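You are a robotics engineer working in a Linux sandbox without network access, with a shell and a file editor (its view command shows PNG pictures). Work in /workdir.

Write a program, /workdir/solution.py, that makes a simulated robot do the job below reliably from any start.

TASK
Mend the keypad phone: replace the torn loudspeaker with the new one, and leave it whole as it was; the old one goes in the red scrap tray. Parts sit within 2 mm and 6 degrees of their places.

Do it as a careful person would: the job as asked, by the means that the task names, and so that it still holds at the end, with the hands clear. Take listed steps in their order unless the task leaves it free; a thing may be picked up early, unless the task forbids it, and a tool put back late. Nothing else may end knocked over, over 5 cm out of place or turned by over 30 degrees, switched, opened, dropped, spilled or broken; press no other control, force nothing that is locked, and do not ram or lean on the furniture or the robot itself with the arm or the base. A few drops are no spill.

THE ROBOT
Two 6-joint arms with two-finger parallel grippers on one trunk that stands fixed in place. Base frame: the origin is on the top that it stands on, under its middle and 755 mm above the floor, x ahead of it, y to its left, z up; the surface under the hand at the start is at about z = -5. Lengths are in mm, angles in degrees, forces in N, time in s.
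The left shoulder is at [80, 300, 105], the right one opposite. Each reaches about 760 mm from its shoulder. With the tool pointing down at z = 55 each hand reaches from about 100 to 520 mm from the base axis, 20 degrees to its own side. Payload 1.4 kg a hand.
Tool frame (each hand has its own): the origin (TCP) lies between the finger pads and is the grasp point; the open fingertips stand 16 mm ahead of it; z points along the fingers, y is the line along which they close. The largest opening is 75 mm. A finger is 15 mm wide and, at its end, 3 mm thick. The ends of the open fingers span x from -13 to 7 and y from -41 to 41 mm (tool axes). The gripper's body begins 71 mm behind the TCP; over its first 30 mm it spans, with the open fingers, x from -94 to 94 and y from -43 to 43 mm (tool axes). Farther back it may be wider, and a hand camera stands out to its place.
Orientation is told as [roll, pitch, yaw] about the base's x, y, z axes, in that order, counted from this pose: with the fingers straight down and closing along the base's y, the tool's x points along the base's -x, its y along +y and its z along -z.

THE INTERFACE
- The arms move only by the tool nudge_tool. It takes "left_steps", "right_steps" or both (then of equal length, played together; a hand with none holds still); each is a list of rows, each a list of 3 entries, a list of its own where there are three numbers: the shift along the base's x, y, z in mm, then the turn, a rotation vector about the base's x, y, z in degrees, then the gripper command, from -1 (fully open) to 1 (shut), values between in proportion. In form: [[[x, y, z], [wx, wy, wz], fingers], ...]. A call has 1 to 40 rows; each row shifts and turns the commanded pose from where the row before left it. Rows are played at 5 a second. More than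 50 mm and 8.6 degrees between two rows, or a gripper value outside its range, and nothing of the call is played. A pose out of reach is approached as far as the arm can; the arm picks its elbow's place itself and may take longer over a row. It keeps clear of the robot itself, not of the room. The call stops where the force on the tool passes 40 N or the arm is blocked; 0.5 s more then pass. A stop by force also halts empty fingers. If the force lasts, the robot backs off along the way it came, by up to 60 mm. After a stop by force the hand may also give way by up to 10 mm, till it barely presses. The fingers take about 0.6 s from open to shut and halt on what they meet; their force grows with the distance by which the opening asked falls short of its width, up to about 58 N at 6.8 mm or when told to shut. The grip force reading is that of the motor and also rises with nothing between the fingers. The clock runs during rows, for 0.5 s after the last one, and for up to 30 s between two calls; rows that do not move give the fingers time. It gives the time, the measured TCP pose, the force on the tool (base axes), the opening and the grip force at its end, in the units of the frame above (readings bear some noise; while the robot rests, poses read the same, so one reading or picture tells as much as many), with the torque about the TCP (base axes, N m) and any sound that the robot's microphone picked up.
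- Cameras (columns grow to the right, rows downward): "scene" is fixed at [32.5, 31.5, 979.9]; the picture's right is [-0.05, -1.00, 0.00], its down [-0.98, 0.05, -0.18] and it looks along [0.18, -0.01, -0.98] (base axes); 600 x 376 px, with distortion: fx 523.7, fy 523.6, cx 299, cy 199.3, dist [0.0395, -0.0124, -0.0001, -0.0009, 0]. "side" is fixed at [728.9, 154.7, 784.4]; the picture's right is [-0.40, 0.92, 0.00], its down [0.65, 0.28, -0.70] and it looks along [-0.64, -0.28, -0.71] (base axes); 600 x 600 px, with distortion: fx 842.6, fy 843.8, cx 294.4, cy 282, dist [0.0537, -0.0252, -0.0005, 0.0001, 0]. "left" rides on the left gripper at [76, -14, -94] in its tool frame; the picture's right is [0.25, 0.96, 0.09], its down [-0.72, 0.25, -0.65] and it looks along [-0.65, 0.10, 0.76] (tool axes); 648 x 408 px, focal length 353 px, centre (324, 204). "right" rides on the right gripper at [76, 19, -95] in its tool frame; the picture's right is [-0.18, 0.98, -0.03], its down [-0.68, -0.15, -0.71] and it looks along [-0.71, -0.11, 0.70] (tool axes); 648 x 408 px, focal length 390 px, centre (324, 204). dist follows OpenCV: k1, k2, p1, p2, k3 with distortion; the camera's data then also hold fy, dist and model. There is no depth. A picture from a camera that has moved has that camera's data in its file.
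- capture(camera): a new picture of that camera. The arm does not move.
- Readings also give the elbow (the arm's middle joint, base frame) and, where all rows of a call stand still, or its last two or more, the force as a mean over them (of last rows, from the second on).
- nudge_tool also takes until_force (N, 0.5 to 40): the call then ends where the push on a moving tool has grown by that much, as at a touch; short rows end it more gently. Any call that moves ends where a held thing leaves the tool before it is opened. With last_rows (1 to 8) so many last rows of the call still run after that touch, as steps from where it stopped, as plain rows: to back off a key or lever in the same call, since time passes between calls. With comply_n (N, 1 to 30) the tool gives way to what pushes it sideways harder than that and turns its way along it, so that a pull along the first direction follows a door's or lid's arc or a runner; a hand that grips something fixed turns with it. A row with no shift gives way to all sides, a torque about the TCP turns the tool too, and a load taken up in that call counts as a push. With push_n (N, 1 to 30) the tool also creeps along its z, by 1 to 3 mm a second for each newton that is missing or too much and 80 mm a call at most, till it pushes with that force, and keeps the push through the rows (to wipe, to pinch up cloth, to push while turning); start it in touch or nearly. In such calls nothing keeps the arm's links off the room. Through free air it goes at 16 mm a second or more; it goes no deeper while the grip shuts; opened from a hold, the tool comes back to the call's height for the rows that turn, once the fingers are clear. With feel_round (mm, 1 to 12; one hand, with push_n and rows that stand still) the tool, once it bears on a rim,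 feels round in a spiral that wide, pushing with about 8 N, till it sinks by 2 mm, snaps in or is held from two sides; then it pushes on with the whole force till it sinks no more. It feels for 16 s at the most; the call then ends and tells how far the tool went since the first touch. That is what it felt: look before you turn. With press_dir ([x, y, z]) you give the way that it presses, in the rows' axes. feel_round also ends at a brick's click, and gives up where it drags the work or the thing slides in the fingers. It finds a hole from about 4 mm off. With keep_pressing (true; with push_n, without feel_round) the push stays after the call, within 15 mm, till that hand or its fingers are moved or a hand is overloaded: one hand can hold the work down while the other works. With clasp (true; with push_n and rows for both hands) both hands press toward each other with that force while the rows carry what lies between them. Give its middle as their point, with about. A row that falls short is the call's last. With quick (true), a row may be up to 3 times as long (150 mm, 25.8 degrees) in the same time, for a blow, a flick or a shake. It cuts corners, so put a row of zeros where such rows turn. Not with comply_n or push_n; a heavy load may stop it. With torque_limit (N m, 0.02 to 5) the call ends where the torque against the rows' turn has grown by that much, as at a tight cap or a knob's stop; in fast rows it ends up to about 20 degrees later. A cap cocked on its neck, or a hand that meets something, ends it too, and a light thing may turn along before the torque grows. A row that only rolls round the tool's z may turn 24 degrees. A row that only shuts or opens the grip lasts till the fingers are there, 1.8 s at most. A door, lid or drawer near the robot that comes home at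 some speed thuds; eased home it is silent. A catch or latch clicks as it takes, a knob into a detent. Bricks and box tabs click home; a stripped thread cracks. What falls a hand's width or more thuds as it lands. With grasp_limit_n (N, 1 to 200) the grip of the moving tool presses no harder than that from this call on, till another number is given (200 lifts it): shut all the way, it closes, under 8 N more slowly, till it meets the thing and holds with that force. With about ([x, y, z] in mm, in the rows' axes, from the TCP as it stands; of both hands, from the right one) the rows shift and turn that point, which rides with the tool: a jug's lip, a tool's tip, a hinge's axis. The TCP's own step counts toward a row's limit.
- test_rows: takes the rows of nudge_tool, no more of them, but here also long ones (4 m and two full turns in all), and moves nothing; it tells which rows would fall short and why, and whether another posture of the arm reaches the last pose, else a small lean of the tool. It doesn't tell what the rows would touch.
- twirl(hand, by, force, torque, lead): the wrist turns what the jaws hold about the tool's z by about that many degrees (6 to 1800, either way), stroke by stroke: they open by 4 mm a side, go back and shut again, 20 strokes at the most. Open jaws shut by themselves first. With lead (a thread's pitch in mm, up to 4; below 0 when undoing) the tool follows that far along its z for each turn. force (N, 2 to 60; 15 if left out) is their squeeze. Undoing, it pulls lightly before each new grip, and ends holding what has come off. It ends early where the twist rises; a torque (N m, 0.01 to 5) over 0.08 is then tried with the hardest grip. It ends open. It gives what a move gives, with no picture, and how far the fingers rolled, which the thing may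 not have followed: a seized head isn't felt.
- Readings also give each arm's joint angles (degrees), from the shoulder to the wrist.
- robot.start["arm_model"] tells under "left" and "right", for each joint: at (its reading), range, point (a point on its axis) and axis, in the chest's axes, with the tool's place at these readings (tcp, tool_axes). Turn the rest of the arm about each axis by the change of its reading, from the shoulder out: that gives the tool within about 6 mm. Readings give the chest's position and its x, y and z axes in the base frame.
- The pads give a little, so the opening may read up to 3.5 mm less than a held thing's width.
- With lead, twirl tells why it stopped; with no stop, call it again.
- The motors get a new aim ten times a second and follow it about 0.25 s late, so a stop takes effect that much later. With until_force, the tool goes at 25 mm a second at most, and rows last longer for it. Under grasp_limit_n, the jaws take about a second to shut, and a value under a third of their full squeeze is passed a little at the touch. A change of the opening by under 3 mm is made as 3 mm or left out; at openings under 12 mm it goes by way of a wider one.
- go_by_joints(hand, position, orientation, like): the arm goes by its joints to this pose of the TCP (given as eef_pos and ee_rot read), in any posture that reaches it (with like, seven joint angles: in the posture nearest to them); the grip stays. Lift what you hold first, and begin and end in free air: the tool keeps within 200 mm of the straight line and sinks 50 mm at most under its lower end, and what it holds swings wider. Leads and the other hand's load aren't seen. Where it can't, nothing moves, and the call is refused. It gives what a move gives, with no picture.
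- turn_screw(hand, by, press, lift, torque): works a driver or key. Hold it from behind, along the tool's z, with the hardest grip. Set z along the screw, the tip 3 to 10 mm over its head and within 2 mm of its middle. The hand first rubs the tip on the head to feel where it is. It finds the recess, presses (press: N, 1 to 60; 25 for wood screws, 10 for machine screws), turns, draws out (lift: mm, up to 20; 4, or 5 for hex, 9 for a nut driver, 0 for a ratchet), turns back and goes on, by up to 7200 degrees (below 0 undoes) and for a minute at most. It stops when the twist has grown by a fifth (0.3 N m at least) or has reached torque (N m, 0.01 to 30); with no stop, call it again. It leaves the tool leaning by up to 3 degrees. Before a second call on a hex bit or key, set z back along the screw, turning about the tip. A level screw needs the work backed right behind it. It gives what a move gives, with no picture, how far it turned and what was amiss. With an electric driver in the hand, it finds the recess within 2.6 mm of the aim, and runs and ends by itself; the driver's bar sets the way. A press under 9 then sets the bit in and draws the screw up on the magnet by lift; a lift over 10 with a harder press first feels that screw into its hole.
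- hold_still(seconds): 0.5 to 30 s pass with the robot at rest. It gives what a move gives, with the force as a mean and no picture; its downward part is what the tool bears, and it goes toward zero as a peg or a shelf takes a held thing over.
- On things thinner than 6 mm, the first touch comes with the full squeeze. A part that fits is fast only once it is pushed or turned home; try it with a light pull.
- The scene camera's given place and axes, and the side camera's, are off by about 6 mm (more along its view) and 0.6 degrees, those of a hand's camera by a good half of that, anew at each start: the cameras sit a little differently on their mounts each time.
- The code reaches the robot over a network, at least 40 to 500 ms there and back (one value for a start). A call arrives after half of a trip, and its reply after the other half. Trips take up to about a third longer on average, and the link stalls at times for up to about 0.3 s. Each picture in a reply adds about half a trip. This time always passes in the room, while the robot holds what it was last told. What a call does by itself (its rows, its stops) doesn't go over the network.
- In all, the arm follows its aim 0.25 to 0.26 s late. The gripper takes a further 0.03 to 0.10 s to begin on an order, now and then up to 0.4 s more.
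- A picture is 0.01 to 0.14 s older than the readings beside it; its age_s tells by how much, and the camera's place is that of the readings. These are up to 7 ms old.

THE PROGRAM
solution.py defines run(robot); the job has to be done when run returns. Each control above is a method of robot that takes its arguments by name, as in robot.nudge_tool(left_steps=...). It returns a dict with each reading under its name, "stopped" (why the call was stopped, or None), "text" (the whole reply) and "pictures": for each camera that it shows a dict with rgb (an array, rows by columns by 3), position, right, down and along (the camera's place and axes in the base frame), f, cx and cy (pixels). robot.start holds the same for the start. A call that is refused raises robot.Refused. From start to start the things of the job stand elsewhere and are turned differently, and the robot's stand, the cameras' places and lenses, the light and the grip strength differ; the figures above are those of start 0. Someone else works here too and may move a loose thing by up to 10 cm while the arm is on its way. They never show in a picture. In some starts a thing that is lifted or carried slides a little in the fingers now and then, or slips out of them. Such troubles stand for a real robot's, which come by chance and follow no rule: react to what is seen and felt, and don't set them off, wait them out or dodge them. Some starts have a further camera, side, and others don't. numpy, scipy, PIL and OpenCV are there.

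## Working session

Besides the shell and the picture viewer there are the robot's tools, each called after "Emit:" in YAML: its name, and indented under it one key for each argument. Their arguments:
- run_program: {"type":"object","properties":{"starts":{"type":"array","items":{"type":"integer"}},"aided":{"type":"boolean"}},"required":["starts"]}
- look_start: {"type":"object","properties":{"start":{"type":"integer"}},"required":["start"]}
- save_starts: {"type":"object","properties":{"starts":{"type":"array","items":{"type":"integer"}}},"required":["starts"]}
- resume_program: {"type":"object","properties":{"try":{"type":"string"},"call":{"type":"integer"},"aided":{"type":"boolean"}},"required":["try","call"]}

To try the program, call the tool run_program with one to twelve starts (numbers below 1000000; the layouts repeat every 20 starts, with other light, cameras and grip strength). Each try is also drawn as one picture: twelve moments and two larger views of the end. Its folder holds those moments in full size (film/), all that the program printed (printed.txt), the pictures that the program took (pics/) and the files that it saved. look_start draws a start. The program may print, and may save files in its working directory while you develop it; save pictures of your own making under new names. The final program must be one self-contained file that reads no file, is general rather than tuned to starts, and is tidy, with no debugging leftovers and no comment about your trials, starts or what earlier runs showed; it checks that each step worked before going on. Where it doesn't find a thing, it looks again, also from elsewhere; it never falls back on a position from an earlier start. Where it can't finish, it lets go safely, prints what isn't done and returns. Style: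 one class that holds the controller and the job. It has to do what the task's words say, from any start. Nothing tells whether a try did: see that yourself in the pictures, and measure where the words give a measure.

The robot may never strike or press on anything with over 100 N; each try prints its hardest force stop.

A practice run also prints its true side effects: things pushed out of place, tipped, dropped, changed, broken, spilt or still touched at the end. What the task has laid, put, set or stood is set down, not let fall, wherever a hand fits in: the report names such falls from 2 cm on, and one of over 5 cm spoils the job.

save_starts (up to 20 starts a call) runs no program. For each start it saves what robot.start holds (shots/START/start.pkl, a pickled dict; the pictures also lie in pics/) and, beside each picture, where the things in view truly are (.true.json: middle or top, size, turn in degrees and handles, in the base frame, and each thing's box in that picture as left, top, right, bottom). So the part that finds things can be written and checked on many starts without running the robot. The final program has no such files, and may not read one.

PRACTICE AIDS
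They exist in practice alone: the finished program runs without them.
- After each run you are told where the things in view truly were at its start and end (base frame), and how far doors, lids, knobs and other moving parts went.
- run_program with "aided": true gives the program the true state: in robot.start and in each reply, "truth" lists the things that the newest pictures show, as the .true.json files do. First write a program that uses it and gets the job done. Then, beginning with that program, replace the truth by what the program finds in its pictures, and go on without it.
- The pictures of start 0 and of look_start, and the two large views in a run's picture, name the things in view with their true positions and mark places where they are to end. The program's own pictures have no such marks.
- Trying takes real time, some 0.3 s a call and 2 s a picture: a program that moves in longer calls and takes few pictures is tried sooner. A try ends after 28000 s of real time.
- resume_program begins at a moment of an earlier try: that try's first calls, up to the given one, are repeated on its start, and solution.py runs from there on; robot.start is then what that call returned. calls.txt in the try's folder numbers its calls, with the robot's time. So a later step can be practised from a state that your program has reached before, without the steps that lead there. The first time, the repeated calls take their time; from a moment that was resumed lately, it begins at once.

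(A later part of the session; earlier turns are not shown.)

```bash
cd /workdir && cat dev/tail.py
```

```text
# ---------------------------------------------------------------- the job

FINGERTIPS = pose((0, 0, -16))  # from the TCP, in mm
FULL_GAP = 75                   # mm
EASY_REACH = 425                # mm from an arm's first axis, with the hand pointing down
CLEAR = 42                      # a height at which things pass over the phone and the tray
STIFFNESS = np.repeat([1.4, .175], [4, 3])  # N m for each degree that a joint is off its aim
TRIES = 8


class Trouble(Exception):
    """A step did not work."""


class PhoneRepair:
    def __init__(self, robot):
        self.robot = robot
        self.state = robot.start
        self.board = None  # the board's rough pose in the base frame
        self.arms = [SimpleNamespace(
            name=name,
            home=self.tcp(name),
            aim=self.tcp(name),  # the commanded TCP pose
            lag=np.zeros(6),     # how far the aim lies from where the free arm rests
            fingers=-1,
            axis=np.add(robot.start['chest position'], robot.start['arm_model'][name]['point'][0]),
            scale=1,             # mm to a board unit
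            mount=None,          # the hand's pose in its camera's frame, in mm
            bias=np.zeros(6),    # from the hand's pose as read to its true pose
        ) for name in ('right', 'left')]

        def part(name, marks, seat, width, height, depth, squeeze, rest=None, start=None):
            return SimpleNamespace(name=name, marks=marks, seat=pose(seat), rest=rest and pose(rest),
                                   pose=pose(start or seat), round=rest is None,
                                   width=width, height=height, depth=depth, squeeze=squeeze)

        self.cover = part('back cover', COVER, (0, 0, 36.6), 54, 14.6, 8, 30, rest=(56, 94, 14.6))
        self.shield = part('shield', SHIELD, (31.05, 0, 34), 44, 10, 6.5, 25, rest=(-38, 88, 10))
        self.torn = part('torn loudspeaker', TORN_SPEAKER, (22, 0, 31), 24, 7, 4.5, 15)
        self.new = part('new loudspeaker', NEW_SPEAKER, (22, 0, 31), 24, 7, 4.5, 15, start=(-46, -135, 15))
        self.tray = pose((57, -135, 11))
        self.landmarks = np.vstack([MAT, placed(COVER, self.cover.seat[:3, 3])])

    # ------------------------------------------------------------ moving

    def tcp(self, name):
        turn = Rotation.from_euler('xyz', self.state[name + '_ee_rot'], degrees=True)
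        return pose(self.state[name + '_eef_pos'], turn.as_rotvec(degrees=True))

    def read(self, what):
        return self.state[f'{self.arm.name}_{what}']

    def hand_as_read(self):
        return scaled(inv(self.board) @ self.tcp(self.arm.name) @ FINGERTIPS, 1 / self.arm.scale)

    def hand(self):
        return changed(self.hand_as_read(), self.arm.bias)

    def tcp_for(self, hand):
        return self.board @ scaled(changed(hand, -self.arm.bias), self.arm.scale) @ inv(FINGERTIPS)

    def command(self, aim, pace=20, **options):
        """Move the commanded pose in a straight line. Tells whether all rows were played."""
        arm = self.arm
        way = change(arm.aim, aim)
        count = int(np.clip(np.ceil(max(norm(way[:3]) / pace, norm(way[3:]) / 5)), 1, 40))
        row = [(way[:3] / count).tolist(), (way[3:] / count).tolist(), arm.fingers]
        self.state = self.robot.nudge_tool(**{arm.name + '_steps': [row] * count}, **options)
        played = not self.state['stopped'] and 'out of reach' not in self.state['text']
        arm.aim = aim if played else self.tcp(arm.name)
        return played

    def move(self, goal, within=3, pace=20):
        """Bring the hand to a pose in free air, correcting for its soft joints."""
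        arm, target = self.arm, self.tcp_for(goal)
        far = norm(change(self.hand(), goal)[:3]) > 12
        aim = changed(target, arm.lag * (.5 if far else 1))
        for _ in range(15):
            if not self.command(aim, pace):
                raise Trouble(f'the {arm.name} arm is blocked or out of reach')
            arm.lag = change(self.tcp(arm.name), aim).clip(-15, 15)
            miss = change(self.hand(), goal)
            if norm(miss[:3]) < within and norm(miss[3:]) < within:
                break
            aim = changed(target, arm.lag)

    def give(self):
        """How far the aim must shift and turn for each newton that the hand is to pull straight up."""
        model = self.robot.start['arm_model'][self.arm.name]
        link, joints = np.eye(4), []
        for point, axis, at, angle in zip(model['point'], model['axis'], model['at'], self.read('joint angles')):
            joints.append((transform(link, point), link[:3, :3] @ axis))
            link = link @ pose(point, np.multiply(axis, angle - at)) @ pose(np.negative(point))
        tcp = transform(link, model['tcp'])
        jacobian = np.transpose([np.r_[np.radians(np.cross(axis, tcp - point)), axis] for point, axis in joints])
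        return jacobian @ (np.degrees(jacobian[2]) / 1000 / STIFFNESS)

    def touch_down(self):
        """Lower the hand till it bears on something with a few newtons."""
        for _ in range(15):
            self.command(raised(self.arm.aim, -3), pace=1.5)
            if change(self.tcp(self.arm.name), self.arm.aim)[2] < min(self.arm.lag[2], -1) - 6:
                return
        raise Trouble('nothing is felt under the hand')

    def ease(self):
        self.command(changed(self.tcp(self.arm.name), self.arm.lag))

    def open_to(self, width):
        self.arm.fingers = max(1 - 2 * width * self.arm.scale / FULL_GAP, -1)
        self.command(self.arm.aim)

    def shut(self, squeeze):
        self.arm.fingers = 1
        self.command(self.arm.aim, grasp_limit_n=squeeze)

    def rise_to(self, height):
        hand = self.hand()
        if hand[2, 3] < height - 2:
            self.move(raised(hand, height - hand[2, 3]), within=2, pace=10)

    def travel(self, goal, within=3):
        """Take the empty hand over the work to a pose."""
        self.rise_to(CLEAR + 8)
        if goal[2, 3] < CLEAR + 8:
            self.move(raised(goal, CLEAR + 8 - goal[2, 3]))
        self.move(goal, within)

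    def withdraw(self):
        if norm(change(self.arm.aim, self.arm.home)) > 1:
            self.rise_to(CLEAR + 30)
            self.arm.fingers = -1
            self.command(self.arm.home, pace=30)

    def use(self, arm):
        if arm is not self.arm:
            self.withdraw()
            self.arm = arm

    def stretch(self, arm, *places):
        return max(norm((transform(self.board, place[:3, 3] * arm.scale) - arm.axis)[:2]) for place in places)

    def choose_arm(self, *places):
        if self.stretch(self.arm, *places) > EASY_REACH:
            self.use(min(self.arms, key=lambda arm: self.stretch(arm, *places)))

    # ------------------------------------------------------------ seeing

    def capture(self, camera):
        return prepare(self.robot.capture(camera=camera)['pictures'][camera])

    def find_board(self):
        for camera in ('scene', 'side') * 2:
            if camera not in self.robot.start['pictures']:
                continue
            view = self.capture(camera)
            bench = inv(view['camera']) @ pose((280, 0, 0))
            found = best_of(fit(view, guess, self.landmarks, (8, 4, 2), (30, 1))
                            for size in np.arange(.84, 1.2, .06)
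                            for guess in search(view, scaled(bench, 1 / size), MAT_EDGE[::4], 240, 8,
                                                range(-180, 180, 3), 2))
            if found.share > .55:
                ray = view['camera'][:3, :3] @ found.seen[:3, 3]
                scale = -view['camera'][2, 3] / ray[2]
                self.board = pose(view['camera'][:3, 3] + scale * ray, (0, 0, yaw_of(view['camera'] @ found.seen)))
                for arm in self.arms:
                    arm.scale = scale
                return
        raise Trouble('the repair board is not to be seen')

    def camera(self):
        return self.hand() @ inv(scaled(self.arm.mount, 1 / self.arm.scale))

    def take_bearing(self, seen):
        self.arm.bias = change(self.hand_as_read(), inv(seen) @ scaled(self.arm.mount, 1 / self.arm.scale))

    def look(self, unsure=0):
        """Take a picture from the hand, and learn from the board in it where the hand truly is."""
        view = self.capture(self.arm.name)
        guess, pivot = inv(self.camera()), self.hand()[:3, 3]
        swings = np.arange(-unsure, unsure + 1, 2.5)
        found = best_of(fit(view, pose(turn=(tilt, pan, 0)) @ guess, self.landmarks, (14, 7, 3, 2),
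                            (2 + 2 * unsure, .7 + unsure), pivot) for tilt in swings for pan in swings)
        view['hits'] = found.hits
        if found.hits > 40:
            self.take_bearing(found.seen)
        return view

    def recognise(self, view, part, guesses):
        """The part's pose, if it shows near one of the guessed poses."""
        camera = self.camera()
        yaws = [0] if part.round else np.arange(-6, 7, 1.5)
        found = best_of(fit(view, seen, part.marks, (5, 3, 2), (5, 8))
                        for guess in guesses for seen in search(view, inv(camera) @ guess, part.marks, 9, .6, yaws))
        if found.share < .55:
            return None
        there = camera @ found.seen
        return there @ pose(turn=(0, 0, -yaw_of(there))) if part.round else there

    def scan(self, view, part):
        """The part's pose, if it shows anywhere round its last place."""
        camera = self.camera()
        yaws = [0] if part.round else range(-180, 180, 4)
        level = inv(camera) @ pose((*part.pose[:2, 3], part.height + 4))
        return self.recognise(view, part, [camera @ seen for seen in search(
            view, level, part.marks, 150, 1 if part.round else 2, yaws, 12)])

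    def find(self, part):
        """Look for a part from above its last place, then from elsewhere."""
        for shift in [(-5, 0, 20), (-30, 0, 70), (-60, 60, 70), (-60, -60, 70), (30, 50, 70), (30, -50, 70)]:
            x, y, z = part.pose[:3, 3] + shift
            vantage = pose((x, y, np.clip(z, CLEAR + 8, 100)))
            self.choose_arm(vantage)
            self.rise_to(CLEAR + 8)
            self.arm.fingers = -1
            try:
                self.travel(vantage)
            except Trouble:
                continue
            view = self.look()
            there = self.recognise(view, part, [part.pose])
            if there is None:
                there = self.scan(view, part)
            if there is not None:
                part.pose = there
                return
        raise Trouble(f'the {part.name} is not to be seen')

    def find_tray(self, view):
        """Look for the red tray round its last place. Tells whether all of it shows."""
        step = 3
        axis = np.arange(-168, 169, step)
        plane = np.dstack(np.meshgrid(axis, axis, [0])) + self.tray[:3, 3]
        pixels = project(view, transform(inv(self.camera()), plane))
        red, green, blue = cv2.remap(view['layers'], pixels.astype(np.float32), None, cv2.INTER_LINEAR).T[:3]
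        mask = cv2.medianBlur((red > 1.4 * np.maximum(green, blue) + 15).T.astype(np.uint8), 3)
        densest = np.argmax(gaussian_filter(mask.astype(float), 30 / step, mode='constant'))
        mask[norm(plane - plane.reshape(-1, 3)[densest], axis=2) > 90] = 0
        if mask.sum() * step ** 2 < 1500:
            return False
        middle, sides, _ = cv2.minAreaRect(plane[mask > 0, :2].astype(np.float32))
        self.tray = pose((*middle, self.tray[2, 3]))
        return min(sides) > 80

    def calibrate(self):
        """Find where the fingertips are in the hand's camera: by their outline, then by touch."""
        arm, views = self.arm, []
        for place in [(-30, 0, 85), (-40, 25, 60), (-25, -20, 60)]:
            self.move(pose(place), within=6, pace=30)
            if arm.mount is None:
                arm.mount = inv(self.capture(arm.name)['camera']) @ self.tcp(arm.name) @ FINGERTIPS
            views.append(self.look(unsure=0 if views else 10))
        outline = np.vstack([finger(side, self.read('finger_gap')) for side in (1, -1)])
        brightest = dict(views[0], layers=np.max([view['layers'] for view in views], axis=0))
        found = fit(brightest, arm.mount, outline, (20, 10, 5, 2), (4, .1))
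        if found.share < .6:
            raise Trouble(f'the {arm.name} fingers are not to be seen')
        arm.mount = found.seen

        top = self.cover.seat
        self.shut(20)
        self.move(raised(top, 10))
        self.touch_down()
        self.look()
        camera, hand = self.camera(), self.hand()
        lowest = transform(hand, [(-5.6, 0, 0), (5.6, 0, 0)])[:, 2].min()
        arm.scale *= (camera[2, 3] - lowest) / (camera[2, 3] - top[2, 3])
        self.take_bearing(inv(camera))
        self.rise_to(CLEAR + 12)

    # ------------------------------------------------------------ handling

    def holds(self, part):
        return abs(self.read('finger_gap') / self.arm.scale - part.width + 1) < 4

    def in_hand(self, part, grip):
        """See how the part lies in the fingers now, given how it lay before."""
        view = self.look()
        guess = self.hand() @ grip
        there = self.recognise(view, part, [guess]) if self.holds(part) else None
        part.pose = guess if there is None else there
        if there is None:
            raise Trouble(f'the {part.name} slipped from the fingers')
        return inv(self.hand()) @ there

    def pick(self, part):
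        """Grip a part across its middle. Gives its pose in the hand."""
        def above(height):
            return raised(pose(part.pose[:3, 3], (0, 0, yaw_of(part.pose))), height)

        self.open_to(part.width + 12)
        self.travel(above(6), within=2)
        there = self.recognise(self.look(), part, [part.pose])
        if there is None:
            raise Trouble(f'the {part.name} has moved')
        part.pose = there
        self.move(above(3), within=1.5, pace=5)
        for _ in range(5):
            self.move(above(-part.depth), within=1, pace=4)
            self.shut(part.squeeze)
            grip = self.in_hand(part, inv(self.hand()) @ part.pose)
            if abs(grip[0, 3]) < 2 and abs(grip[2, 3] - part.depth) < part.height / 5:
                return grip
            self.open_to(part.width + 8)
        raise Trouble(f'the {part.name} gives no good grip')

    def pull(self, part):
        """Pull a part straight up, ever harder, till its clips let go."""
        start, height, give = self.arm.aim, self.hand()[2, 3], self.give()
        for force in np.arange(2, 33, 1.5):
            if not self.command(changed(start, give * force), pace=2) or not self.holds(part):
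                part.squeeze = min(part.squeeze + 10, 55)
                raise Trouble(f'the fingers slid off the {part.name}')
            if 'pop' in self.state['text'] or self.hand()[2, 3] > height + 8:
                return
        raise Trouble(f'the {part.name} does not come off')

    def carry(self, part, grip, place):
        """Take the held part over the work to above a place."""
        for stop in (self.hand() @ grip, place):
            self.move(raised(stop, CLEAR + part.height - stop[2, 3]) @ inv(grip), pace=12)
            grip = self.in_hand(part, grip)
        return grip

    def release(self, part):
        self.ease()
        self.open_to(part.width + 10)
        self.rise_to(CLEAR + 8)

    def lay(self, part, grip, place):
        self.move(raised(place, 6) @ inv(grip), pace=6)
        self.touch_down()
        part.pose = self.hand() @ grip
        self.release(part)

    def align(self, part, grip, place, within):
        """Steer the held part to a pose by sight."""
        for _ in range(12):
            grip = self.in_hand(part, grip)
            miss = change(self.hand(), place @ inv(grip))
            if norm(miss[:2]) < within and abs(miss[2]) < 1.5 and norm(miss[3:]) < 1:
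                break
            self.command(changed(self.arm.aim, change(self.tcp(self.arm.name), self.tcp_for(place @ inv(grip)))), pace=3)
        self.arm.lag = change(self.tcp(self.arm.name), self.arm.aim).clip(-15, 15)
        return grip

    def seat(self, part, grip):
        """Set the held part on its pegs and, if it has clips, press it till they snap."""
        self.move(raised(part.seat, 10) @ inv(grip), within=1.5, pace=6)
        self.move(raised(part.seat, 5.5) @ inv(grip), within=1.5, pace=3)
        grip = self.align(part, grip, raised(part.seat, 5), .5)
        self.touch_down()
        self.in_hand(part, grip)
        start, give = self.arm.aim, self.give()
        home = part.round
        for force in np.arange(2, 31, 2):
            if home or not self.command(changed(start, -give * force), pace=3):
                break
            home = 'snap' in self.state['text']
        self.release(part)
        return home

    def lies_at(self, part, place, within):
        miss = change(part.pose, place)
        return norm(miss[:2]) < within and abs(miss[2]) < within and norm(miss[3:]) < 3 * within

    def phone_shows(self):
        return fit(self.look(), inv(self.camera()), INSIDE, (3,), (.3, .1)).hits > 15

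    # ------------------------------------------------------------ the steps

    def take_off(self, part):
        self.choose_arm(part.pose, part.rest)
        self.find(part)
        if self.lies_at(part, part.rest, 15):
            return True
        clipped = self.lies_at(part, part.seat, 2)
        grip = self.pick(part)
        if clipped:
            self.pull(part)
            grip = self.carry(part, grip, pose((0, 50, 0)) @ part.seat)
            if not self.phone_shows():
                self.seat(part, self.carry(part, grip, part.seat))
                raise Trouble('the phone came out of its holder')
        self.lay(part, self.carry(part, grip, part.rest), part.rest)

    def scrap(self, part):
        self.choose_arm(part.pose, self.tray)
        self.find(part)
        if self.lies_at(part, self.tray, 28):
            return True
        grip = self.carry(part, self.pick(part), pose((-35, 0, 0)) @ self.tray)
        print('tray', self.find_tray(self.look()), self.tray[:3, 3])
        self.lay(part, self.carry(part, grip, self.tray), self.tray)

    def put_in(self, part):
        self.choose_arm(part.pose, part.seat)
        self.find(part)
        if self.lies_at(part, part.seat, 1.2):
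            return True
        self.seat(part, self.carry(part, self.pick(part), part.seat))

    def attempt(self, step, part):
        self.landmarks = MAT if part is self.cover else np.vstack([MAT, INSIDE])
        for _ in range(TRIES):
            try:
                if step(part):
                    return
            except Trouble as trouble:
                print('Trying again:', trouble)
                self.open_to(part.width + 12)
        raise Trouble(f'the {part.name} does not go to its place')

    def run(self):
        self.find_board()
        for arm in sorted(self.arms, key=lambda arm: -self.stretch(arm, self.cover.seat, self.cover.rest)):
            self.use(arm)
            self.calibrate()
        for step, part in [(self.take_off, self.cover), (self.take_off, self.shield), (self.scrap, self.torn),
                           (self.put_in, self.new), (self.put_in, self.shield), (self.put_in, self.cover)]:
            self.attempt(step, part)
        self.withdraw()
        print('DONE')


def run(robot):
    PhoneRepair(robot).run()
```

```bash
cd /workdir && cat dev/head.py
```

```text
"""Replace the torn loudspeaker of a keypad phone.

The arms' readings are some millimetres and degrees off, so all work is done in the frame of the
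repair board as the hand cameras see it: the origin lies on the mat under the phone's middle, x
points to the phone's lens end and z up. Lengths are board units: millimetres at nominal size.
A hand's frame lies between its fingertips and is unturned when it points down and closes along y.
A part's frame lies in the middle of its top face.
"""
from types import SimpleNamespace

import cv2
import numpy as np
from numpy.lib.stride_tricks import sliding_window_view
from numpy.linalg import inv, norm
from scipy.ndimage import gaussian_filter, gaussian_filter1d, maximum_filter
from scipy.spatial.transform import Rotation


# ---------------------------------------------------------------- poses

def pose(position=(0, 0, 0), turn=(0, 0, 0)):
    """A 4 x 4 pose from a position and a rotation vector in degrees."""
    matrix = np.eye(4)
    matrix[:3, :3] = Rotation.from_rotvec(turn, degrees=True).as_matrix()
    matrix[:3, 3] = position
    return matrix


def turn_of(matrix):
    return Rotation.from_matrix(matrix[:3, :3]).as_rotvec(degrees=True)


def yaw_of(matrix):
    return np.degrees(np.arctan2(matrix[1, 0], matrix[0, 0]))


def tilt_of(matrix):
    return np.degrees(np.arccos(np.clip(matrix[2, 2], -1, 1)))


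def transform(matrix, points):
    return np.asarray(points, float) @ matrix[:3, :3].T + matrix[:3, 3]


def scaled(matrix, factor):
    return pose(matrix[:3, 3] * factor, turn_of(matrix))


def change(start, end):
    """The shift and the turn from one pose to another, as six numbers."""
    return np.r_[end[:3, 3] - start[:3, 3], turn_of(end @ inv(start))]


def changed(matrix, by):
    return pose(matrix[:3, 3] + by[:3], turn_of(pose(turn=by[3:]) @ matrix))


def raised(matrix, height):
    return pose((0, 0, height)) @ matrix


# ---------------------------------------------------------------- what things look like
# A thing is a table of marks. A mark is a point on an edge, across which its colour rises, or,
# if it has a width, on a stripe of that colour. A mark with a side shows only from that side.
# A colour weighs red, green, blue and vividness.

POINT, ALONG, ACROSS, COLOUR, WIDTH, SIDE = slice(0, 3), slice(3, 6), slice(6, 9), slice(9, 13), 13, 14
LIGHT = np.array([.33, .34, .33, 0])
PALE = np.array([.8, .2, 0, 0])
RED = np.array([.7, -.7, 0, 0])
ORANGE = np.array([.6, 0, -.4, 0])
GREEN = np.array([-.7, 1, 0, 0])
BLUE = np.array([-.5, 0, 1, 0])
VIVID = np.array([.1, .1, .1, .8])


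def table(points, along, across, colour, width=0, side=0):
    marks = np.zeros((len(points), 15))
    marks[:, POINT], marks[:, ALONG], marks[:, ACROSS] = points, along, across
    marks[:, COLOUR], marks[:, WIDTH], marks[:, SIDE] = colour, width, side
    return marks


def line(start, end, spacing, colour, across=None, **kind):
    """Marks along a line; the colour lies to its left unless another way across is given."""
    way = np.subtract(end, start)
    count = max(round(norm(way) / spacing), 1)
    along = way / norm(way)
    if across is None:
        across = np.cross((0, 0, 1), along)
    return table(start + np.outer((np.arange(count) + .5) / count, way), along, across, colour, **kind)


def rectangle(xs, ys, z, corner, spacing, colour, **kind):
    """Marks along the straight parts of a rounded rectangle."""
    (x0, x1), (y0, y1), c = xs, ys, corner
    sides = [((x0 + c, y0, z), (x1 - c, y0, z)), ((x1, y0 + c, z), (x1, y1 - c, z)),
             ((x1 - c, y1, z), (x0 + c, y1, z)), ((x0, y1 - c, z), (x0, y0 + c, z))]
    return np.vstack([line(start, end, spacing, colour, **kind) for start, end in sides])


def circle(x, radius, count, colour, **kind):
    angles = np.arange(count) * 2 * np.pi / count
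    out = np.c_[np.cos(angles), np.sin(angles), np.zeros(count)]
    return table(radius * out + (x, 0, 0), np.cross((0, 0, 1), out), -out, colour, **kind)


def dots(points, colour, width):
    return np.vstack([table(points, (1, 0, 0), (0, 1, 0), colour, width),
                      table(points, (0, 1, 0), (1, 0, 0), colour, width)])


def finger(side, gap):
    """The outline of an open finger in the hand's frame, in millimetres."""
    knuckle, bend, outer, inner, corner, back = (
        (x, side * (gap / 2 + y), z) for x, y, z in
        [(-6.8, 12.4, 40), (-6.5, 7.5, 27.6), (-6.2, 2.8, 0), (-6.2, 0, 0), (5.1, 0, 0), (22.9, .2, 20)])
    return np.vstack([line(bend, knuckle, 2, VIVID, (0, side, 0))[1:],
                      line(outer, bend, 2, VIVID, (0, side, 0))[1:-1],
                      line(inner, outer, .35, VIVID, (0, 0, -1))[2:-2],
                      line(inner, corner, 1.4, VIVID, (0, -side, 0))[1:-1],
                      line(corner, back, 2, VIVID, (0, -side, 0))[1:]])


MAT_EDGE = rectangle((-82.2, 165.9), (-209.1, 209.1), 0, 12, 5, BLUE)
MAT = np.vstack([MAT_EDGE[MAT_EDGE[:, 0] > -80],
                 rectangle((-67.5, 126.2), (60.45, 194.45), 0, 7, 3, PALE, width=1.6),
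                 rectangle((-72.6, -18.9), (-194.7, -75.85), 0, 7, 3, PALE, width=1.6)])
INSIDE = np.vstack([line((2, -23.1, 24.1), (53, -23.1, 24.1), 3, GREEN),
                    line((57, -19, 24.1), (57, 19, 24.1), 3, GREEN),
                    line((53, 23.1, 24.1), (2, 23.1, 24.1), 3, GREEN),
                    line((-15.8, -18, 31.6), (-15.8, 18, 31.6), 2.5, PALE),
                    line((-14, -20.1, 31.6), (-1, -20.1, 31.6), 2.5, BLUE),
                    line((.8, -18, 31.6), (.8, 1, 31.6), 2.5, BLUE),
                    line((-1, 20.1, 31.6), (-14, 20.1, 31.6), 2.5, BLUE)])
COVER = np.vstack([rectangle((-61.2, 61.2), (-26.55, 26.55), 0, 9, 3.5, ORANGE, side=1),
                   rectangle((-62.05, 62.05), (-27.1, 27.1), -14.6, 9, 3.5, ORANGE, side=-1),
                   rectangle((37.45, 53.95), (-9.9, 9.9), 0, 4, 2, -PALE),
                   circle(45.75, 3.7, 10, LIGHT, width=.8),
                   *[line((x, -10, 0), (x, 10, 0), 4, -PALE, width=1.4) for x in 13.6 + 3.37 * np.arange(6)]])
SHIELD = np.vstack([rectangle((-24.6, 24.6), (-21.6, 21.6), 0, 4, 3, PALE),
                    dots([(3.51 * i - 17.2, 3.51 * (j - 2.5), 0) for i, j in np.ndindex(6, 6)], -LIGHT, 1.6),
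                    circle(14.7, 3.7, 12, LIGHT, width=.7),
                    circle(14.7, 3.2, 12, -LIGHT)])
TORN_SPEAKER = np.vstack([circle(0, 11.3, 36, ORANGE, width=1.5), circle(0, 10.55, 36, -ORANGE)])
NEW_SPEAKER = np.vstack([circle(0, 11.3, 36, PALE, width=1.5), circle(0, 10.55, 36, -PALE),
                         circle(0, 3.65, 20, LIGHT)])
TRAY = rectangle((-50, 50), (-52, 52), 0, 14, 8, RED)


def placed(marks, position):
    return marks + np.r_[position, np.zeros(12)]


# ---------------------------------------------------------------- finding things in pictures
# "seen" is always the pose of a thing in the camera's frame.

def prepare(picture):
    rgb = picture['rgb'].astype(np.float32)
    axes = Rotation.from_matrix(np.c_[picture['right'], picture['down'], picture['along']])
    return dict(picture, layers=np.dstack([rgb, np.ptp(rgb, axis=2)]),
                camera=pose(picture['position'], axes.as_rotvec(degrees=True)))


def project(view, points):
    xy = points[..., :2] / np.maximum(points[..., 2:], 1)
    if 'dist' in view:
        square = np.minimum((xy ** 2).sum(-1, keepdims=True), 1.5)
        xy = xy * (1 + view['dist'][0] * square + view['dist'][1] * square ** 2)
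    return xy * (view['f'], view.get('fy', view['f'])) + (view['cx'], view['cy'])


def sample(view, pixels):
    return cv2.remap(view['layers'], pixels.astype(np.float32), None, cv2.INTER_LINEAR,
                     borderMode=cv2.BORDER_REPLICATE)


def in_sight(view, seen, marks):
    points = transform(seen, marks[:, POINT])
    pixels = project(view, points)
    rows, columns = view['rgb'].shape[:2]
    facing = ((inv(seen)[:3, 3] - marks[:, POINT]) * marks[:, ACROSS]).sum(1) * marks[:, SIDE] >= 0
    return marks[facing & (points[:, 2] > 20) & (pixels > 3).all(1) & (pixels < (columns - 4, rows - 4)).all(1)]


def measure(view, seen, marks, reach):
    """Seek each mark within so many pixels across it. Gives pixels, normals and weights."""
    points = transform(seen, marks[:, POINT])
    pixels = project(view, points)
    along = project(view, points + marks[:, ALONG] @ seen[:3, :3].T) - pixels
    along /= norm(along, axis=1, keepdims=True)
    normals = along[:, ::-1] * (1, -1)
    zoom = ((project(view, points + marks[:, ACROSS] @ seen[:3, :3].T) - pixels) * normals).sum(1)
    normals[zoom < 0] *= -1

    margin = 18
    offsets = np.arange(-2 * reach - margin, 2 * reach + margin + 1) / 2
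    grid = pixels[:, None] + offsets[None, :, None] * normals[:, None]
    profiles = sum(sample(view, grid + k * along[:, None]) for k in (-1, 0, 1)) / 3
    slopes = 2 * gaussian_filter1d((profiles * marks[:, None, COLOUR]).sum(2), 1.6, axis=1, order=1)

    stripe = marks[:, WIDTH, None] > 0
    half = stripe * np.round(marks[:, WIDTH] * abs(zoom)).clip(2, 12).astype(int)[:, None]
    steps = np.arange(margin - 1, len(offsets) - margin + 1)
    rise = np.take_along_axis(slopes, steps - half, 1)
    fall = np.take_along_axis(slopes, steps + half, 1) * np.where(stripe, -1, 1)
    before, middle, after = sliding_window_view(rise + fall, 3, axis=1).transpose(2, 0, 1)
    strength = np.minimum(rise, fall)[:, 1:-1] * ((middle > before) & (middle >= after))
    offsets = offsets[margin:-margin]
    best = np.arange(len(marks)), np.argmax(strength * np.exp(-.5 * (offsets / reach) ** 2), axis=1)
    peaks = offsets + (.25 * (after - before) / np.maximum(2 * middle - before - after, 1e-6)).clip(-.5, .5)
    return pixels + peaks[best][:, None] * normals, normals, np.clip((strength[best] - 3) / 9, 0, 1)


def misfit(view, seen, marks, pixels, normals, centre):
    """How far the marks lie from where they were found, and how a shift or a turn changes that."""
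    points = transform(seen, marks[:, POINT])
    gradient = np.c_[normals, -(normals * points[:, :2]).sum(1) / points[:, 2]] * (view['f'] / points[:, 2:])
    errors = ((project(view, points) - pixels) * normals).sum(1)
    return errors, np.c_[gradient, np.radians(np.cross(points - centre, gradient))]


def fit(view, guess, marks, reaches, doubt, pivot=(0, 0, 0)):
    """Refine a pose. The doubt is the guess's likely error in shift and in turn about the pivot."""
    seen = guess
    prior = np.diag(np.repeat(doubt, 3) ** -2.)
    for reach in reaches:
        shown = in_sight(view, seen, marks)
        if len(shown) < 10:
            return SimpleNamespace(seen=guess, hits=0, share=0)
        pixels, normals, quality = measure(view, seen, shown, reach)
        for spread in np.geomspace(reach, max(.5, reach / 8), 6):
            centre = transform(seen, pivot)
            errors, jacobian = misfit(view, seen, shown, pixels, normals, centre)
            weights = quality / (1 + (errors / spread) ** 2) ** 2 / spread ** 2
            drift = np.r_[centre - transform(guess, pivot), turn_of(seen @ inv(guess))]
            step = -np.linalg.solve((jacobian.T * weights) @ jacobian + prior,
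                                    jacobian.T @ (weights * errors) + prior @ drift)
            seen = pose(centre + step[:3], step[3:]) @ pose(-centre) @ seen
    hits = int(((abs(errors) < 1) & (quality > 0)).sum())
    return SimpleNamespace(seen=seen, hits=hits, share=hits / max(len(shown), .6 * len(marks)))


def best_of(fits):
    return max(fits, key=lambda found: found.hits)


def search(view, guess, marks, radius, step, yaws, count=1):
    """Slide and turn a thing's top face in its plane. Gives the poses at which it shows best."""
    marks = marks[marks[:, 2] == 0]
    points, stripe = marks[:, POINT], marks[:, WIDTH, None] > 0
    reach = marks[:, ACROSS] * (marks[:, WIDTH, None] / 2 + step)
    probes = np.array([points + reach * ~stripe, points - reach, points + np.where(stripe, reach, -reach)])
    inner, border = int(radius / step), int(norm(probes, axis=2).max() / step) + 1
    axis = np.arange(-inner - border, inner + border + 1) * step
    plane = np.dstack(np.meshgrid(axis, axis, [0], indexing='ij'))
    colours, kinds = np.unique(marks[:, COLOUR].astype(np.float32), axis=0, return_inverse=True)
    layers = (sample(view, project(view, transform(guess, plane))) @ colours.T).transpose(2, 0, 1).copy()
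    windows = sliding_window_view(layers, (2 * inner + 1,) * 2, axis=(1, 2))
    scores = []
    for yaw in yaws:
        cells = np.round(transform(pose(turn=(0, 0, yaw)), probes) / step).astype(int) + border
        on, beside, opposite = windows[kinds.ravel(), cells[..., 0], cells[..., 1]]
        scores.append(gaussian_filter((on - np.maximum(beside, opposite)).clip(-10, 25).mean(0), .6))
    scores = np.array(scores)
    peaks = np.argwhere(scores == maximum_filter(scores, 5))
    peaks = peaks[np.argsort(-scores[tuple(peaks.T)])[:count]]
    return [guess @ pose(((i - inner) * step, (j - inner) * step, 0), (0, 0, yaws[k])) for k, i, j in peaks]
```

```bash
cd /workdir; cat dev/dbg.py; cat dev/log.sh; cat solution.py; ls runs dev
```

```text
"""dev wrapper: logs everything"""
import sys,pickle,time,traceback,functools,importlib
import numpy as np
import sol
from sol import *
np.set_printoptions(precision=1,suppress=True,linewidth=250,floatmode='fixed')
def six(T): return None if T is None else np.r_[T[:3,3],turn_of(T)]
class Spy:
    def __init__(s,r): s.r=r; s.start=r.start; s.Refused=r.Refused; s.n=0; s.truth={}
    def __getattr__(s,k):
        def f(**kw):
            o=getattr(s.r,k)(**kw); s.n+=1
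            for t in o.get('truth',[]): s.truth[t['name']]=t
            return o
        return f
class Dbg(PhoneRepair):
    def __init__(s,robot):
        super().__init__(Spy(robot)); s.moves=[]; s.looks=[]; s.snaps={}; s.depth=0
    def say(s,*a): print(f'{s.robot.n:4d}'+' '*(s.depth+1),*a)
    def command(s,aim,*a,**k):
        ok=super().command(aim,*a,**k); r=s.state
        s.moves.append(dict(n=s.robot.n,arm=s.arm.name,aim=aim,tcp=s.tcp(s.arm.name),hand=s.hand(),q=s.read('joint angles'),F=s.read('ft_force'),M=s.read('moment'),gap=s.read('finger_gap'),gf=s.read('grasp_force'),t=r['clock'],by=[f.name for f in traceback.extract_stack() if f.filename.endswith('sol.py')]))
        ex=[l for l in r['text'].split('\n') if not l.startswith(('left_','right_','chest','clock')) and 'joints allow' not in l]
        if ex or not ok: s.say('!!',r['stopped'],ex,'F',s.read('ft_force'),'lag',change(s.tcp(s.arm.name),aim)[:3])
        return ok
    def look(s,*a,**k):
        b=s.arm.bias.copy(); g=inv(s.camera()); v=super().look(*a,**k); v['n']=s.robot.n
        s.looks.append(dict(n=s.robot.n,arm=s.arm.name,guess=g,seen=inv(s.camera()),hand=s.hand(),scale=s.arm.scale,bias=s.arm.bias,nmarks=len(s.landmarks),hits=v['hits'],parts=[]))
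        s.say('look',s.arm.name[0],'hits',v['hits'],'hand',six(s.hand()),'dbias',s.arm.bias-b,'gap',s.read('finger_gap'))
        return v
    def recognise(s,view,part,guesses,*a,**k):
        keep=[]; old=sol.best_of
        def spy(f): keep.append(old(f)); return keep[-1]
        sol.best_of=spy
        try: T=super().recognise(view,part,guesses,*a,**k)
        finally: sol.best_of=old
        if keep:
            if 'n' in view: s.looks[-1]['parts'].append(dict(name=part.name,seen=keep[-1].seen,share=keep[-1].share,ok=T is not None,guess=guesses[0]))
            s.say('   see',part.name,f'{keep[-1].share:.2f}',six(T),'' if T is None else f'inhand {six(inv(s.hand())@T)}')
        return T
    def snap(s):
        s.snaps.setdefault(s.robot.n,pickle.dumps({k:v for k,v in s.__dict__.items() if k not in('robot','state','moves','looks','snaps','depth')}))
def wrap(name):
    f=getattr(PhoneRepair,name)
    def g(s,*a,**k):
        if s.depth==0: s.snap()
        s.say('>',name,*[x.name for x in a if hasattr(x,'name')],f"t={s.state['clock']}"); s.depth+=1
        try: return f(s,*a,**k)
        finally:
            if name=='calibrate': s.say('scale',round(s.arm.scale,4),'bias',s.arm.bias,'cam',inv(s.arm.mount)[:3,3])
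            if name=='find_board': s.say('scale',round(s.arm.scale,4),six(s.board))
            s.depth-=1
    setattr(Dbg,name,g)
for n in 'find_board calibrate attempt find pick carry lay seat press withdraw pull'.split():
    if hasattr(PhoneRepair,n): wrap(n)
def run(robot,job=None,resume=None):
    out=sys.stdout; sys.stdout=open('out.txt','w',buffering=1); d=Dbg(robot) if not resume else None
    if resume:
        L=pickle.load(open(f'/workdir/runs/{resume[0]}/dbg.pkl','rb')); robot.start.setdefault('arm_model',L['arm_model']); robot.start.setdefault('pictures',{'scene':0})
        d=Dbg(robot); d.__dict__.update(pickle.loads(L['snaps'][resume[1]])); d.robot.n=resume[1]
    t=time.time()
    try: (job or Dbg.run)(d)
    except Exception: traceback.print_exc(file=sys.stdout)
    pickle.dump(dict(moves=d.moves,looks=d.looks,snaps=d.snaps,arm_model=robot.start['arm_model'],chest=robot.start['chest position']),open('dbg.pkl','wb'))
    sys.stdout.close(); sys.stdout=out
    L=open('out.txt').read().split('\n')
    print('\n'.join([l[:110] for l in L if l and not l[:4].strip().isdigit()][-6:]),f"\ncalls {d.robot.n} looks {len(d.looks)} sim {d.state['clock']} real {time.time()-t:.0f} clicks {sum('snap' in l for l in L)}")
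#!/bin/bash
# log.sh RUN from to
awk -v a=${2:-0} -v b=${3:-99999} '$1+0>=a && $1+0<=b && $1 ~ /^[0-9]+$/' /workdir/runs/$1/out.txt | tr -s ' ' | sed 's/\[ /[/g; s/loudspeaker//; s/back cover/cover/; s/-0\.0/0/g; s/\.0\b//g'
import sys; sys.path.insert(0,'/workdir/dev')
from dbg import run
dev:
__pycache__
bundle.py
calfing.py
core.py
crop.py
data.py
dbg.py
ex.py
head.py
kin.py
log.sh
model.py
mont.py
ortho.py
seen.pkl
seen2.pkl
sol.py
t1.py
t2.py
t3.py
t4.py
t5.py
t6.py
t7.py
tail.py
util.py

runs:
002_start0
003_start0
004_start0
005_start0
006_start0
007_start0
008_start0
009_start1
010_start12
010_start15
010_start17
010_start2
010_start3
010_start6
011_start0
011_start15
012_start0
013_start0
014_start0
015_start0
015_start12
015_start17
015_start2
015_start4
015_start8
```

```bash
cd /workdir && for s in 0 2 17 4; do echo == $s; grep -E "> attempt|Trying|Error|Trouble|!!" runs/015_start$s/out.txt | tr -s ' ' | cut -c1-150 | head -24; grep "see shield" runs/015_start$s/out.txt | tr -s ' ' | head -3; done
```

```text
== 0
 40 > attempt back cover t=47.9
 64 !! None ['heard: pop'] F [2.5, -0.9, -1.7] lag [-2.7 -3.0 12.0]
 87 > attempt shield t=87.2
 110 !! None ['heard: pop'] F [4.6, -7.1, -0.2] lag [-1.5 0.7 9.0]
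 128 > attempt torn loudspeaker t=123.2
 174 > attempt new loudspeaker t=167.6
 211 > attempt shield t=200.4
 318 !! None ['heard: snap'] F [-5.4, -3.3, 13.1] lag [ -2.0 -9.7 -29.2]
 336 !! None ['heard: pop'] F [0.8, 0.9, -4.5] lag [-1.8 -2.7 3.5]
 373 !! None ['heard: snap'] F [0.2, 0.2, 16.0] lag [ 0.4 -7.9 -33.6]
 393 !! None ['heard: pop'] F [-0.5, -0.3, -1.1] lag [-3.6 -2.3 6.1]
 394 !! stopped in row 1 (right hand): the held thing left the tool; the commanded pose is now the measured one ['stopped in row 1 (right hand): the h
Trying again: the right arm is blocked or out of reach
 452 !! None ['heard: snap'] F [-3.8, -4.3, 14.1] lag [ -0.4 -7.5 -33.0]
 482 !! stopped in row 2 (right hand): the held thing left the tool; the commanded pose is now the measured one ['stopped in row 2 (right hand): the h
Trying again: the right arm is blocked or out of reach
 501 !! None ['heard: pop'] F [-0.2, 0.7, -1.9] lag [-1.2 0.2 6.8]
 583 !! None ['heard: snap'] F [-1.2, -1.6, 14.5] lag [ -4.5 -12.3 -31.7]
 raise Trouble(f'the {part.name} does not go to its place')
sol.Trouble: the shield does not go to its place
 89 see shield 0.80 [29.8 -0.3 36.1 -2.3 -4.3 -1.2] inhand [ 3.8 0.6 -17.0 -2.1 -4.2 -1.1]
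 93 see shield 0.84 [29.7 -0.3 36.1 -3.0 -1.2 -0.5] inhand [ 2.3 0.7 -6.2 -3.0 -1.5 0.7]
 100 see shield 0.88 [30.8 -0.0 34.3 -1.0 -0.3 -0.3] inhand [ 0.2 -0.1 4.4 -0.6 0.1 -0.2]
== 2
 40 > attempt back cover t=59.7
 63 !! None ['heard: pop'] F [0.0, -0.2, 0.1] lag [-2.2 -0.9 2.7]
 84 > attempt shield t=110.5
 103 !! None ['heard: pop'] F [1.5, -1.4, -3.1] lag [-2.5 -1.8 10.6]
 126 > attempt torn loudspeaker t=158.9
 174 > attempt new loudspeaker t=220.4
 222 > attempt shield t=274.0
 265 !! None ['heard: snap'] F [-0.6, -1.8, 19.0] lag [ 1.0 -8.4 -38.5]
 281 !! None ['heard: pop'] F [3.0, 2.8, -0.8] lag [-3.3 -1.5 0.4]
 313 !! None ['heard: snap'] F [0.0, 0.4, 20.4] lag [ 2.4 -8.8 -40.3]
 337 !! None ['heard: pop, pop'] F [-0.1, 1.0, -0.9] lag [-1.9 -0.6 0.7]
 372 !! None ['heard: snap'] F [0.4, -0.8, 16.1] lag [ 1.7 -6.3 -36.6]
 393 !! None ['heard: pop'] F [0.0, 0.4, -1.5] lag [-3.0 -2.8 0.8]
 415 !! None ['heard: snap'] F [0.1, -0.6, 19.1] lag [ 2.5 -6.9 -37.8]
 447 !! None ['heard: pop'] F [1.1, 0.7, -2.3] lag [-2.6 -3.0 -1.6]
 474 !! None ['heard: snap'] F [-0.6, -0.1, 17.6] lag [ 0.6 -9.3 -40.7]
 501 !! None ['heard: pop'] F [4.9, 5.1, -0.3] lag [-2.2 -1.7 3.0]
 535 !! None ['heard: snap'] F [0.3, 1.4, 18.8] lag [ 3.6 -8.2 -40.2]
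 559 !! None ['heard: pop'] F [0.5, 0.1, -2.1] lag [-4.5 -2.2 -0.1]
 604 !! None ['heard: snap'] F [1.5, 2.3, 17.5] lag [ 3.6 -9.1 -39.4]
 639 !! None ['heard: pop'] F [0.0, 0.2, -1.3] lag [-0.7 -0.4 -0.3]
 671 !! None ['heard: snap'] F [-0.4, 2.0, 20.2] lag [ 5.7 -8.7 -43.1]
 raise Trouble(f'the {part.name} does not go to its place')
sol.Trouble: the shield does not go to its place
 86 see shield 0.84 [30.3 -0.1 35.2 -0.6 0.8 -0.1] inhand [ 3.5 0.6 -20.1 -0.2 0.9 0.2]
 90 see shield 0.86 [30.4 -0.1 35.0 -1.0 0.1 -0.1] inhand [ 2.5 0.3 -5.6 -1.2 -0.1 0.3]
 100 see shield 0.89 [30.8 -0.1 34.3 -0.5 0.2 -0.2] inhand [ 0.6 -0.0 5.5 -0.5 0.3 -0.4]
== 17
 38 > attempt back cover t=47.1
 60 !! None ['heard: pop'] F [-2.3, 4.5, -2.0] lag [-2.1 -0.7 4.4]
 88 !! None ['heard: snap'] F [-0.2, 1.1, 16.2] lag [ 4.0 2.5 -28.8]
Trying again: the phone came out of its holder
 113 !! None ['heard: pop'] F [-5.0, 5.4, -5.0] lag [-7.1 -1.5 19.6]
 135 > attempt shield t=126.7
 155 !! None ['heard: pop'] F [0.7, 0.2, -3.6] lag [-6.1 0.5 17.3]
 179 > attempt torn loudspeaker t=165.5
 219 > attempt new loudspeaker t=206.4
 253 > attempt shield t=238.1
 293 !! None ['heard: snap'] F [-2.6, 0.6, 20.2] lag [ 6.2 3.5 -38.7]
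 310 !! None ['heard: pop'] F [-1.3, 1.2, -1.4] lag [-3.6 2.5 1.3]
 330 !! None ['heard: snap'] F [0.1, -0.6, 19.2] lag [ 5.7 2.3 -35.0]
 355 !! None ['heard: pop'] F [1.8, -1.4, -2.5] lag [-1.3 -0.3 1.0]
 376 !! None ['heard: snap'] F [1.6, -0.5, 18.5] lag [ 9.5 1.7 -38.3]
 393 !! None ['heard: pop'] F [1.0, -0.2, -1.9] lag [ 0.4 -0.5 0.1]
 420 !! None ['heard: snap'] F [2.4, 1.4, 17.6] lag [ 10.8 1.6 -37.8]
 439 !! None ['heard: pop'] F [2.7, -5.1, -0.8] lag [-1.4 0.1 3.9]
 465 !! None ['heard: snap'] F [-0.8, 3.4, 16.6] lag [ 8.2 0.7 -33.9]
 480 !! None ['heard: pop'] F [-0.7, 0.0, -2.6] lag [-0.8 2.5 4.1]
 487 !! stopped in row 1 (left hand): the held thing left the tool; the commanded pose is now the measured one ['stopped in row 1 (left hand): the hel
Trying again: the left arm is blocked or out of reach
 533 !! None ['heard: snap'] F [-2.1, 2.3, 19.8] lag [ 8.0 2.5 -38.7]
 549 !! None ['heard: pop'] F [-1.8, 0.8, -2.6] lag [-1.4 0.6 5.5]
 137 see shield 0.82 [29.9 -0.2 35.8 -1.4 -1.8 -0.5] inhand [ 6.3 2.7 -18.7 -0.6 -2.1 -0.2]
 142 see shield 0.89 [30.2 -0.2 35.2 -1.0 -0.2 -0.3] inhand [ 0.9 1.0 -5.9 -0.8 -0.2 0.6]
 147 see shield 0.82 [30.6 -0.1 34.4 -0.7 0.6 -0.2] inhand [ 0.1 -0.1 8.1 -0.7 0.8 -0.2]
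== 4
 39 > attempt back cover t=58.8
 62 !! None ['heard: pop'] F [-0.8, 1.1, -1.0] lag [-2.7 -1.0 1.3]
 84 > attempt shield t=108.0
 103 !! None ['heard: pop'] F [4.5, -3.4, 0.5] lag [-2.3 -0.0 1.6]
 126 > attempt torn loudspeaker t=155.4
 168 > attempt new loudspeaker t=209.8
 221 > attempt shield t=264.2
 261 !! None ['heard: snap'] F [-1.6, 0.9, 19.7] lag [ 6.7 6.0 -39.9]
 267 > attempt back cover t=319.5
 303 !! None ['heard: snap'] F [-0.8, 1.7, 16.1] lag [ 6.1 5.7 -29.4]
 86 see shield 0.83 [29.9 -0.2 35.8 -2.8 0.0 -0.2] inhand [ 6.0 2.6 -17.6 -2.0 -0.2 -0.1]
 90 see shield 0.84 [30.2 -0.2 35.3 -2.3 0.0 -0.2] inhand [ 2.5 2.1 -7.2 -2.3 -0.2 0.1]
 95 see shield 0.90 [31.1 -0.1 34.1 -0.6 -0.1 -0.2] inhand [-0.8 -0.1 6.7 -0.8 -0.2 -0.3]
```

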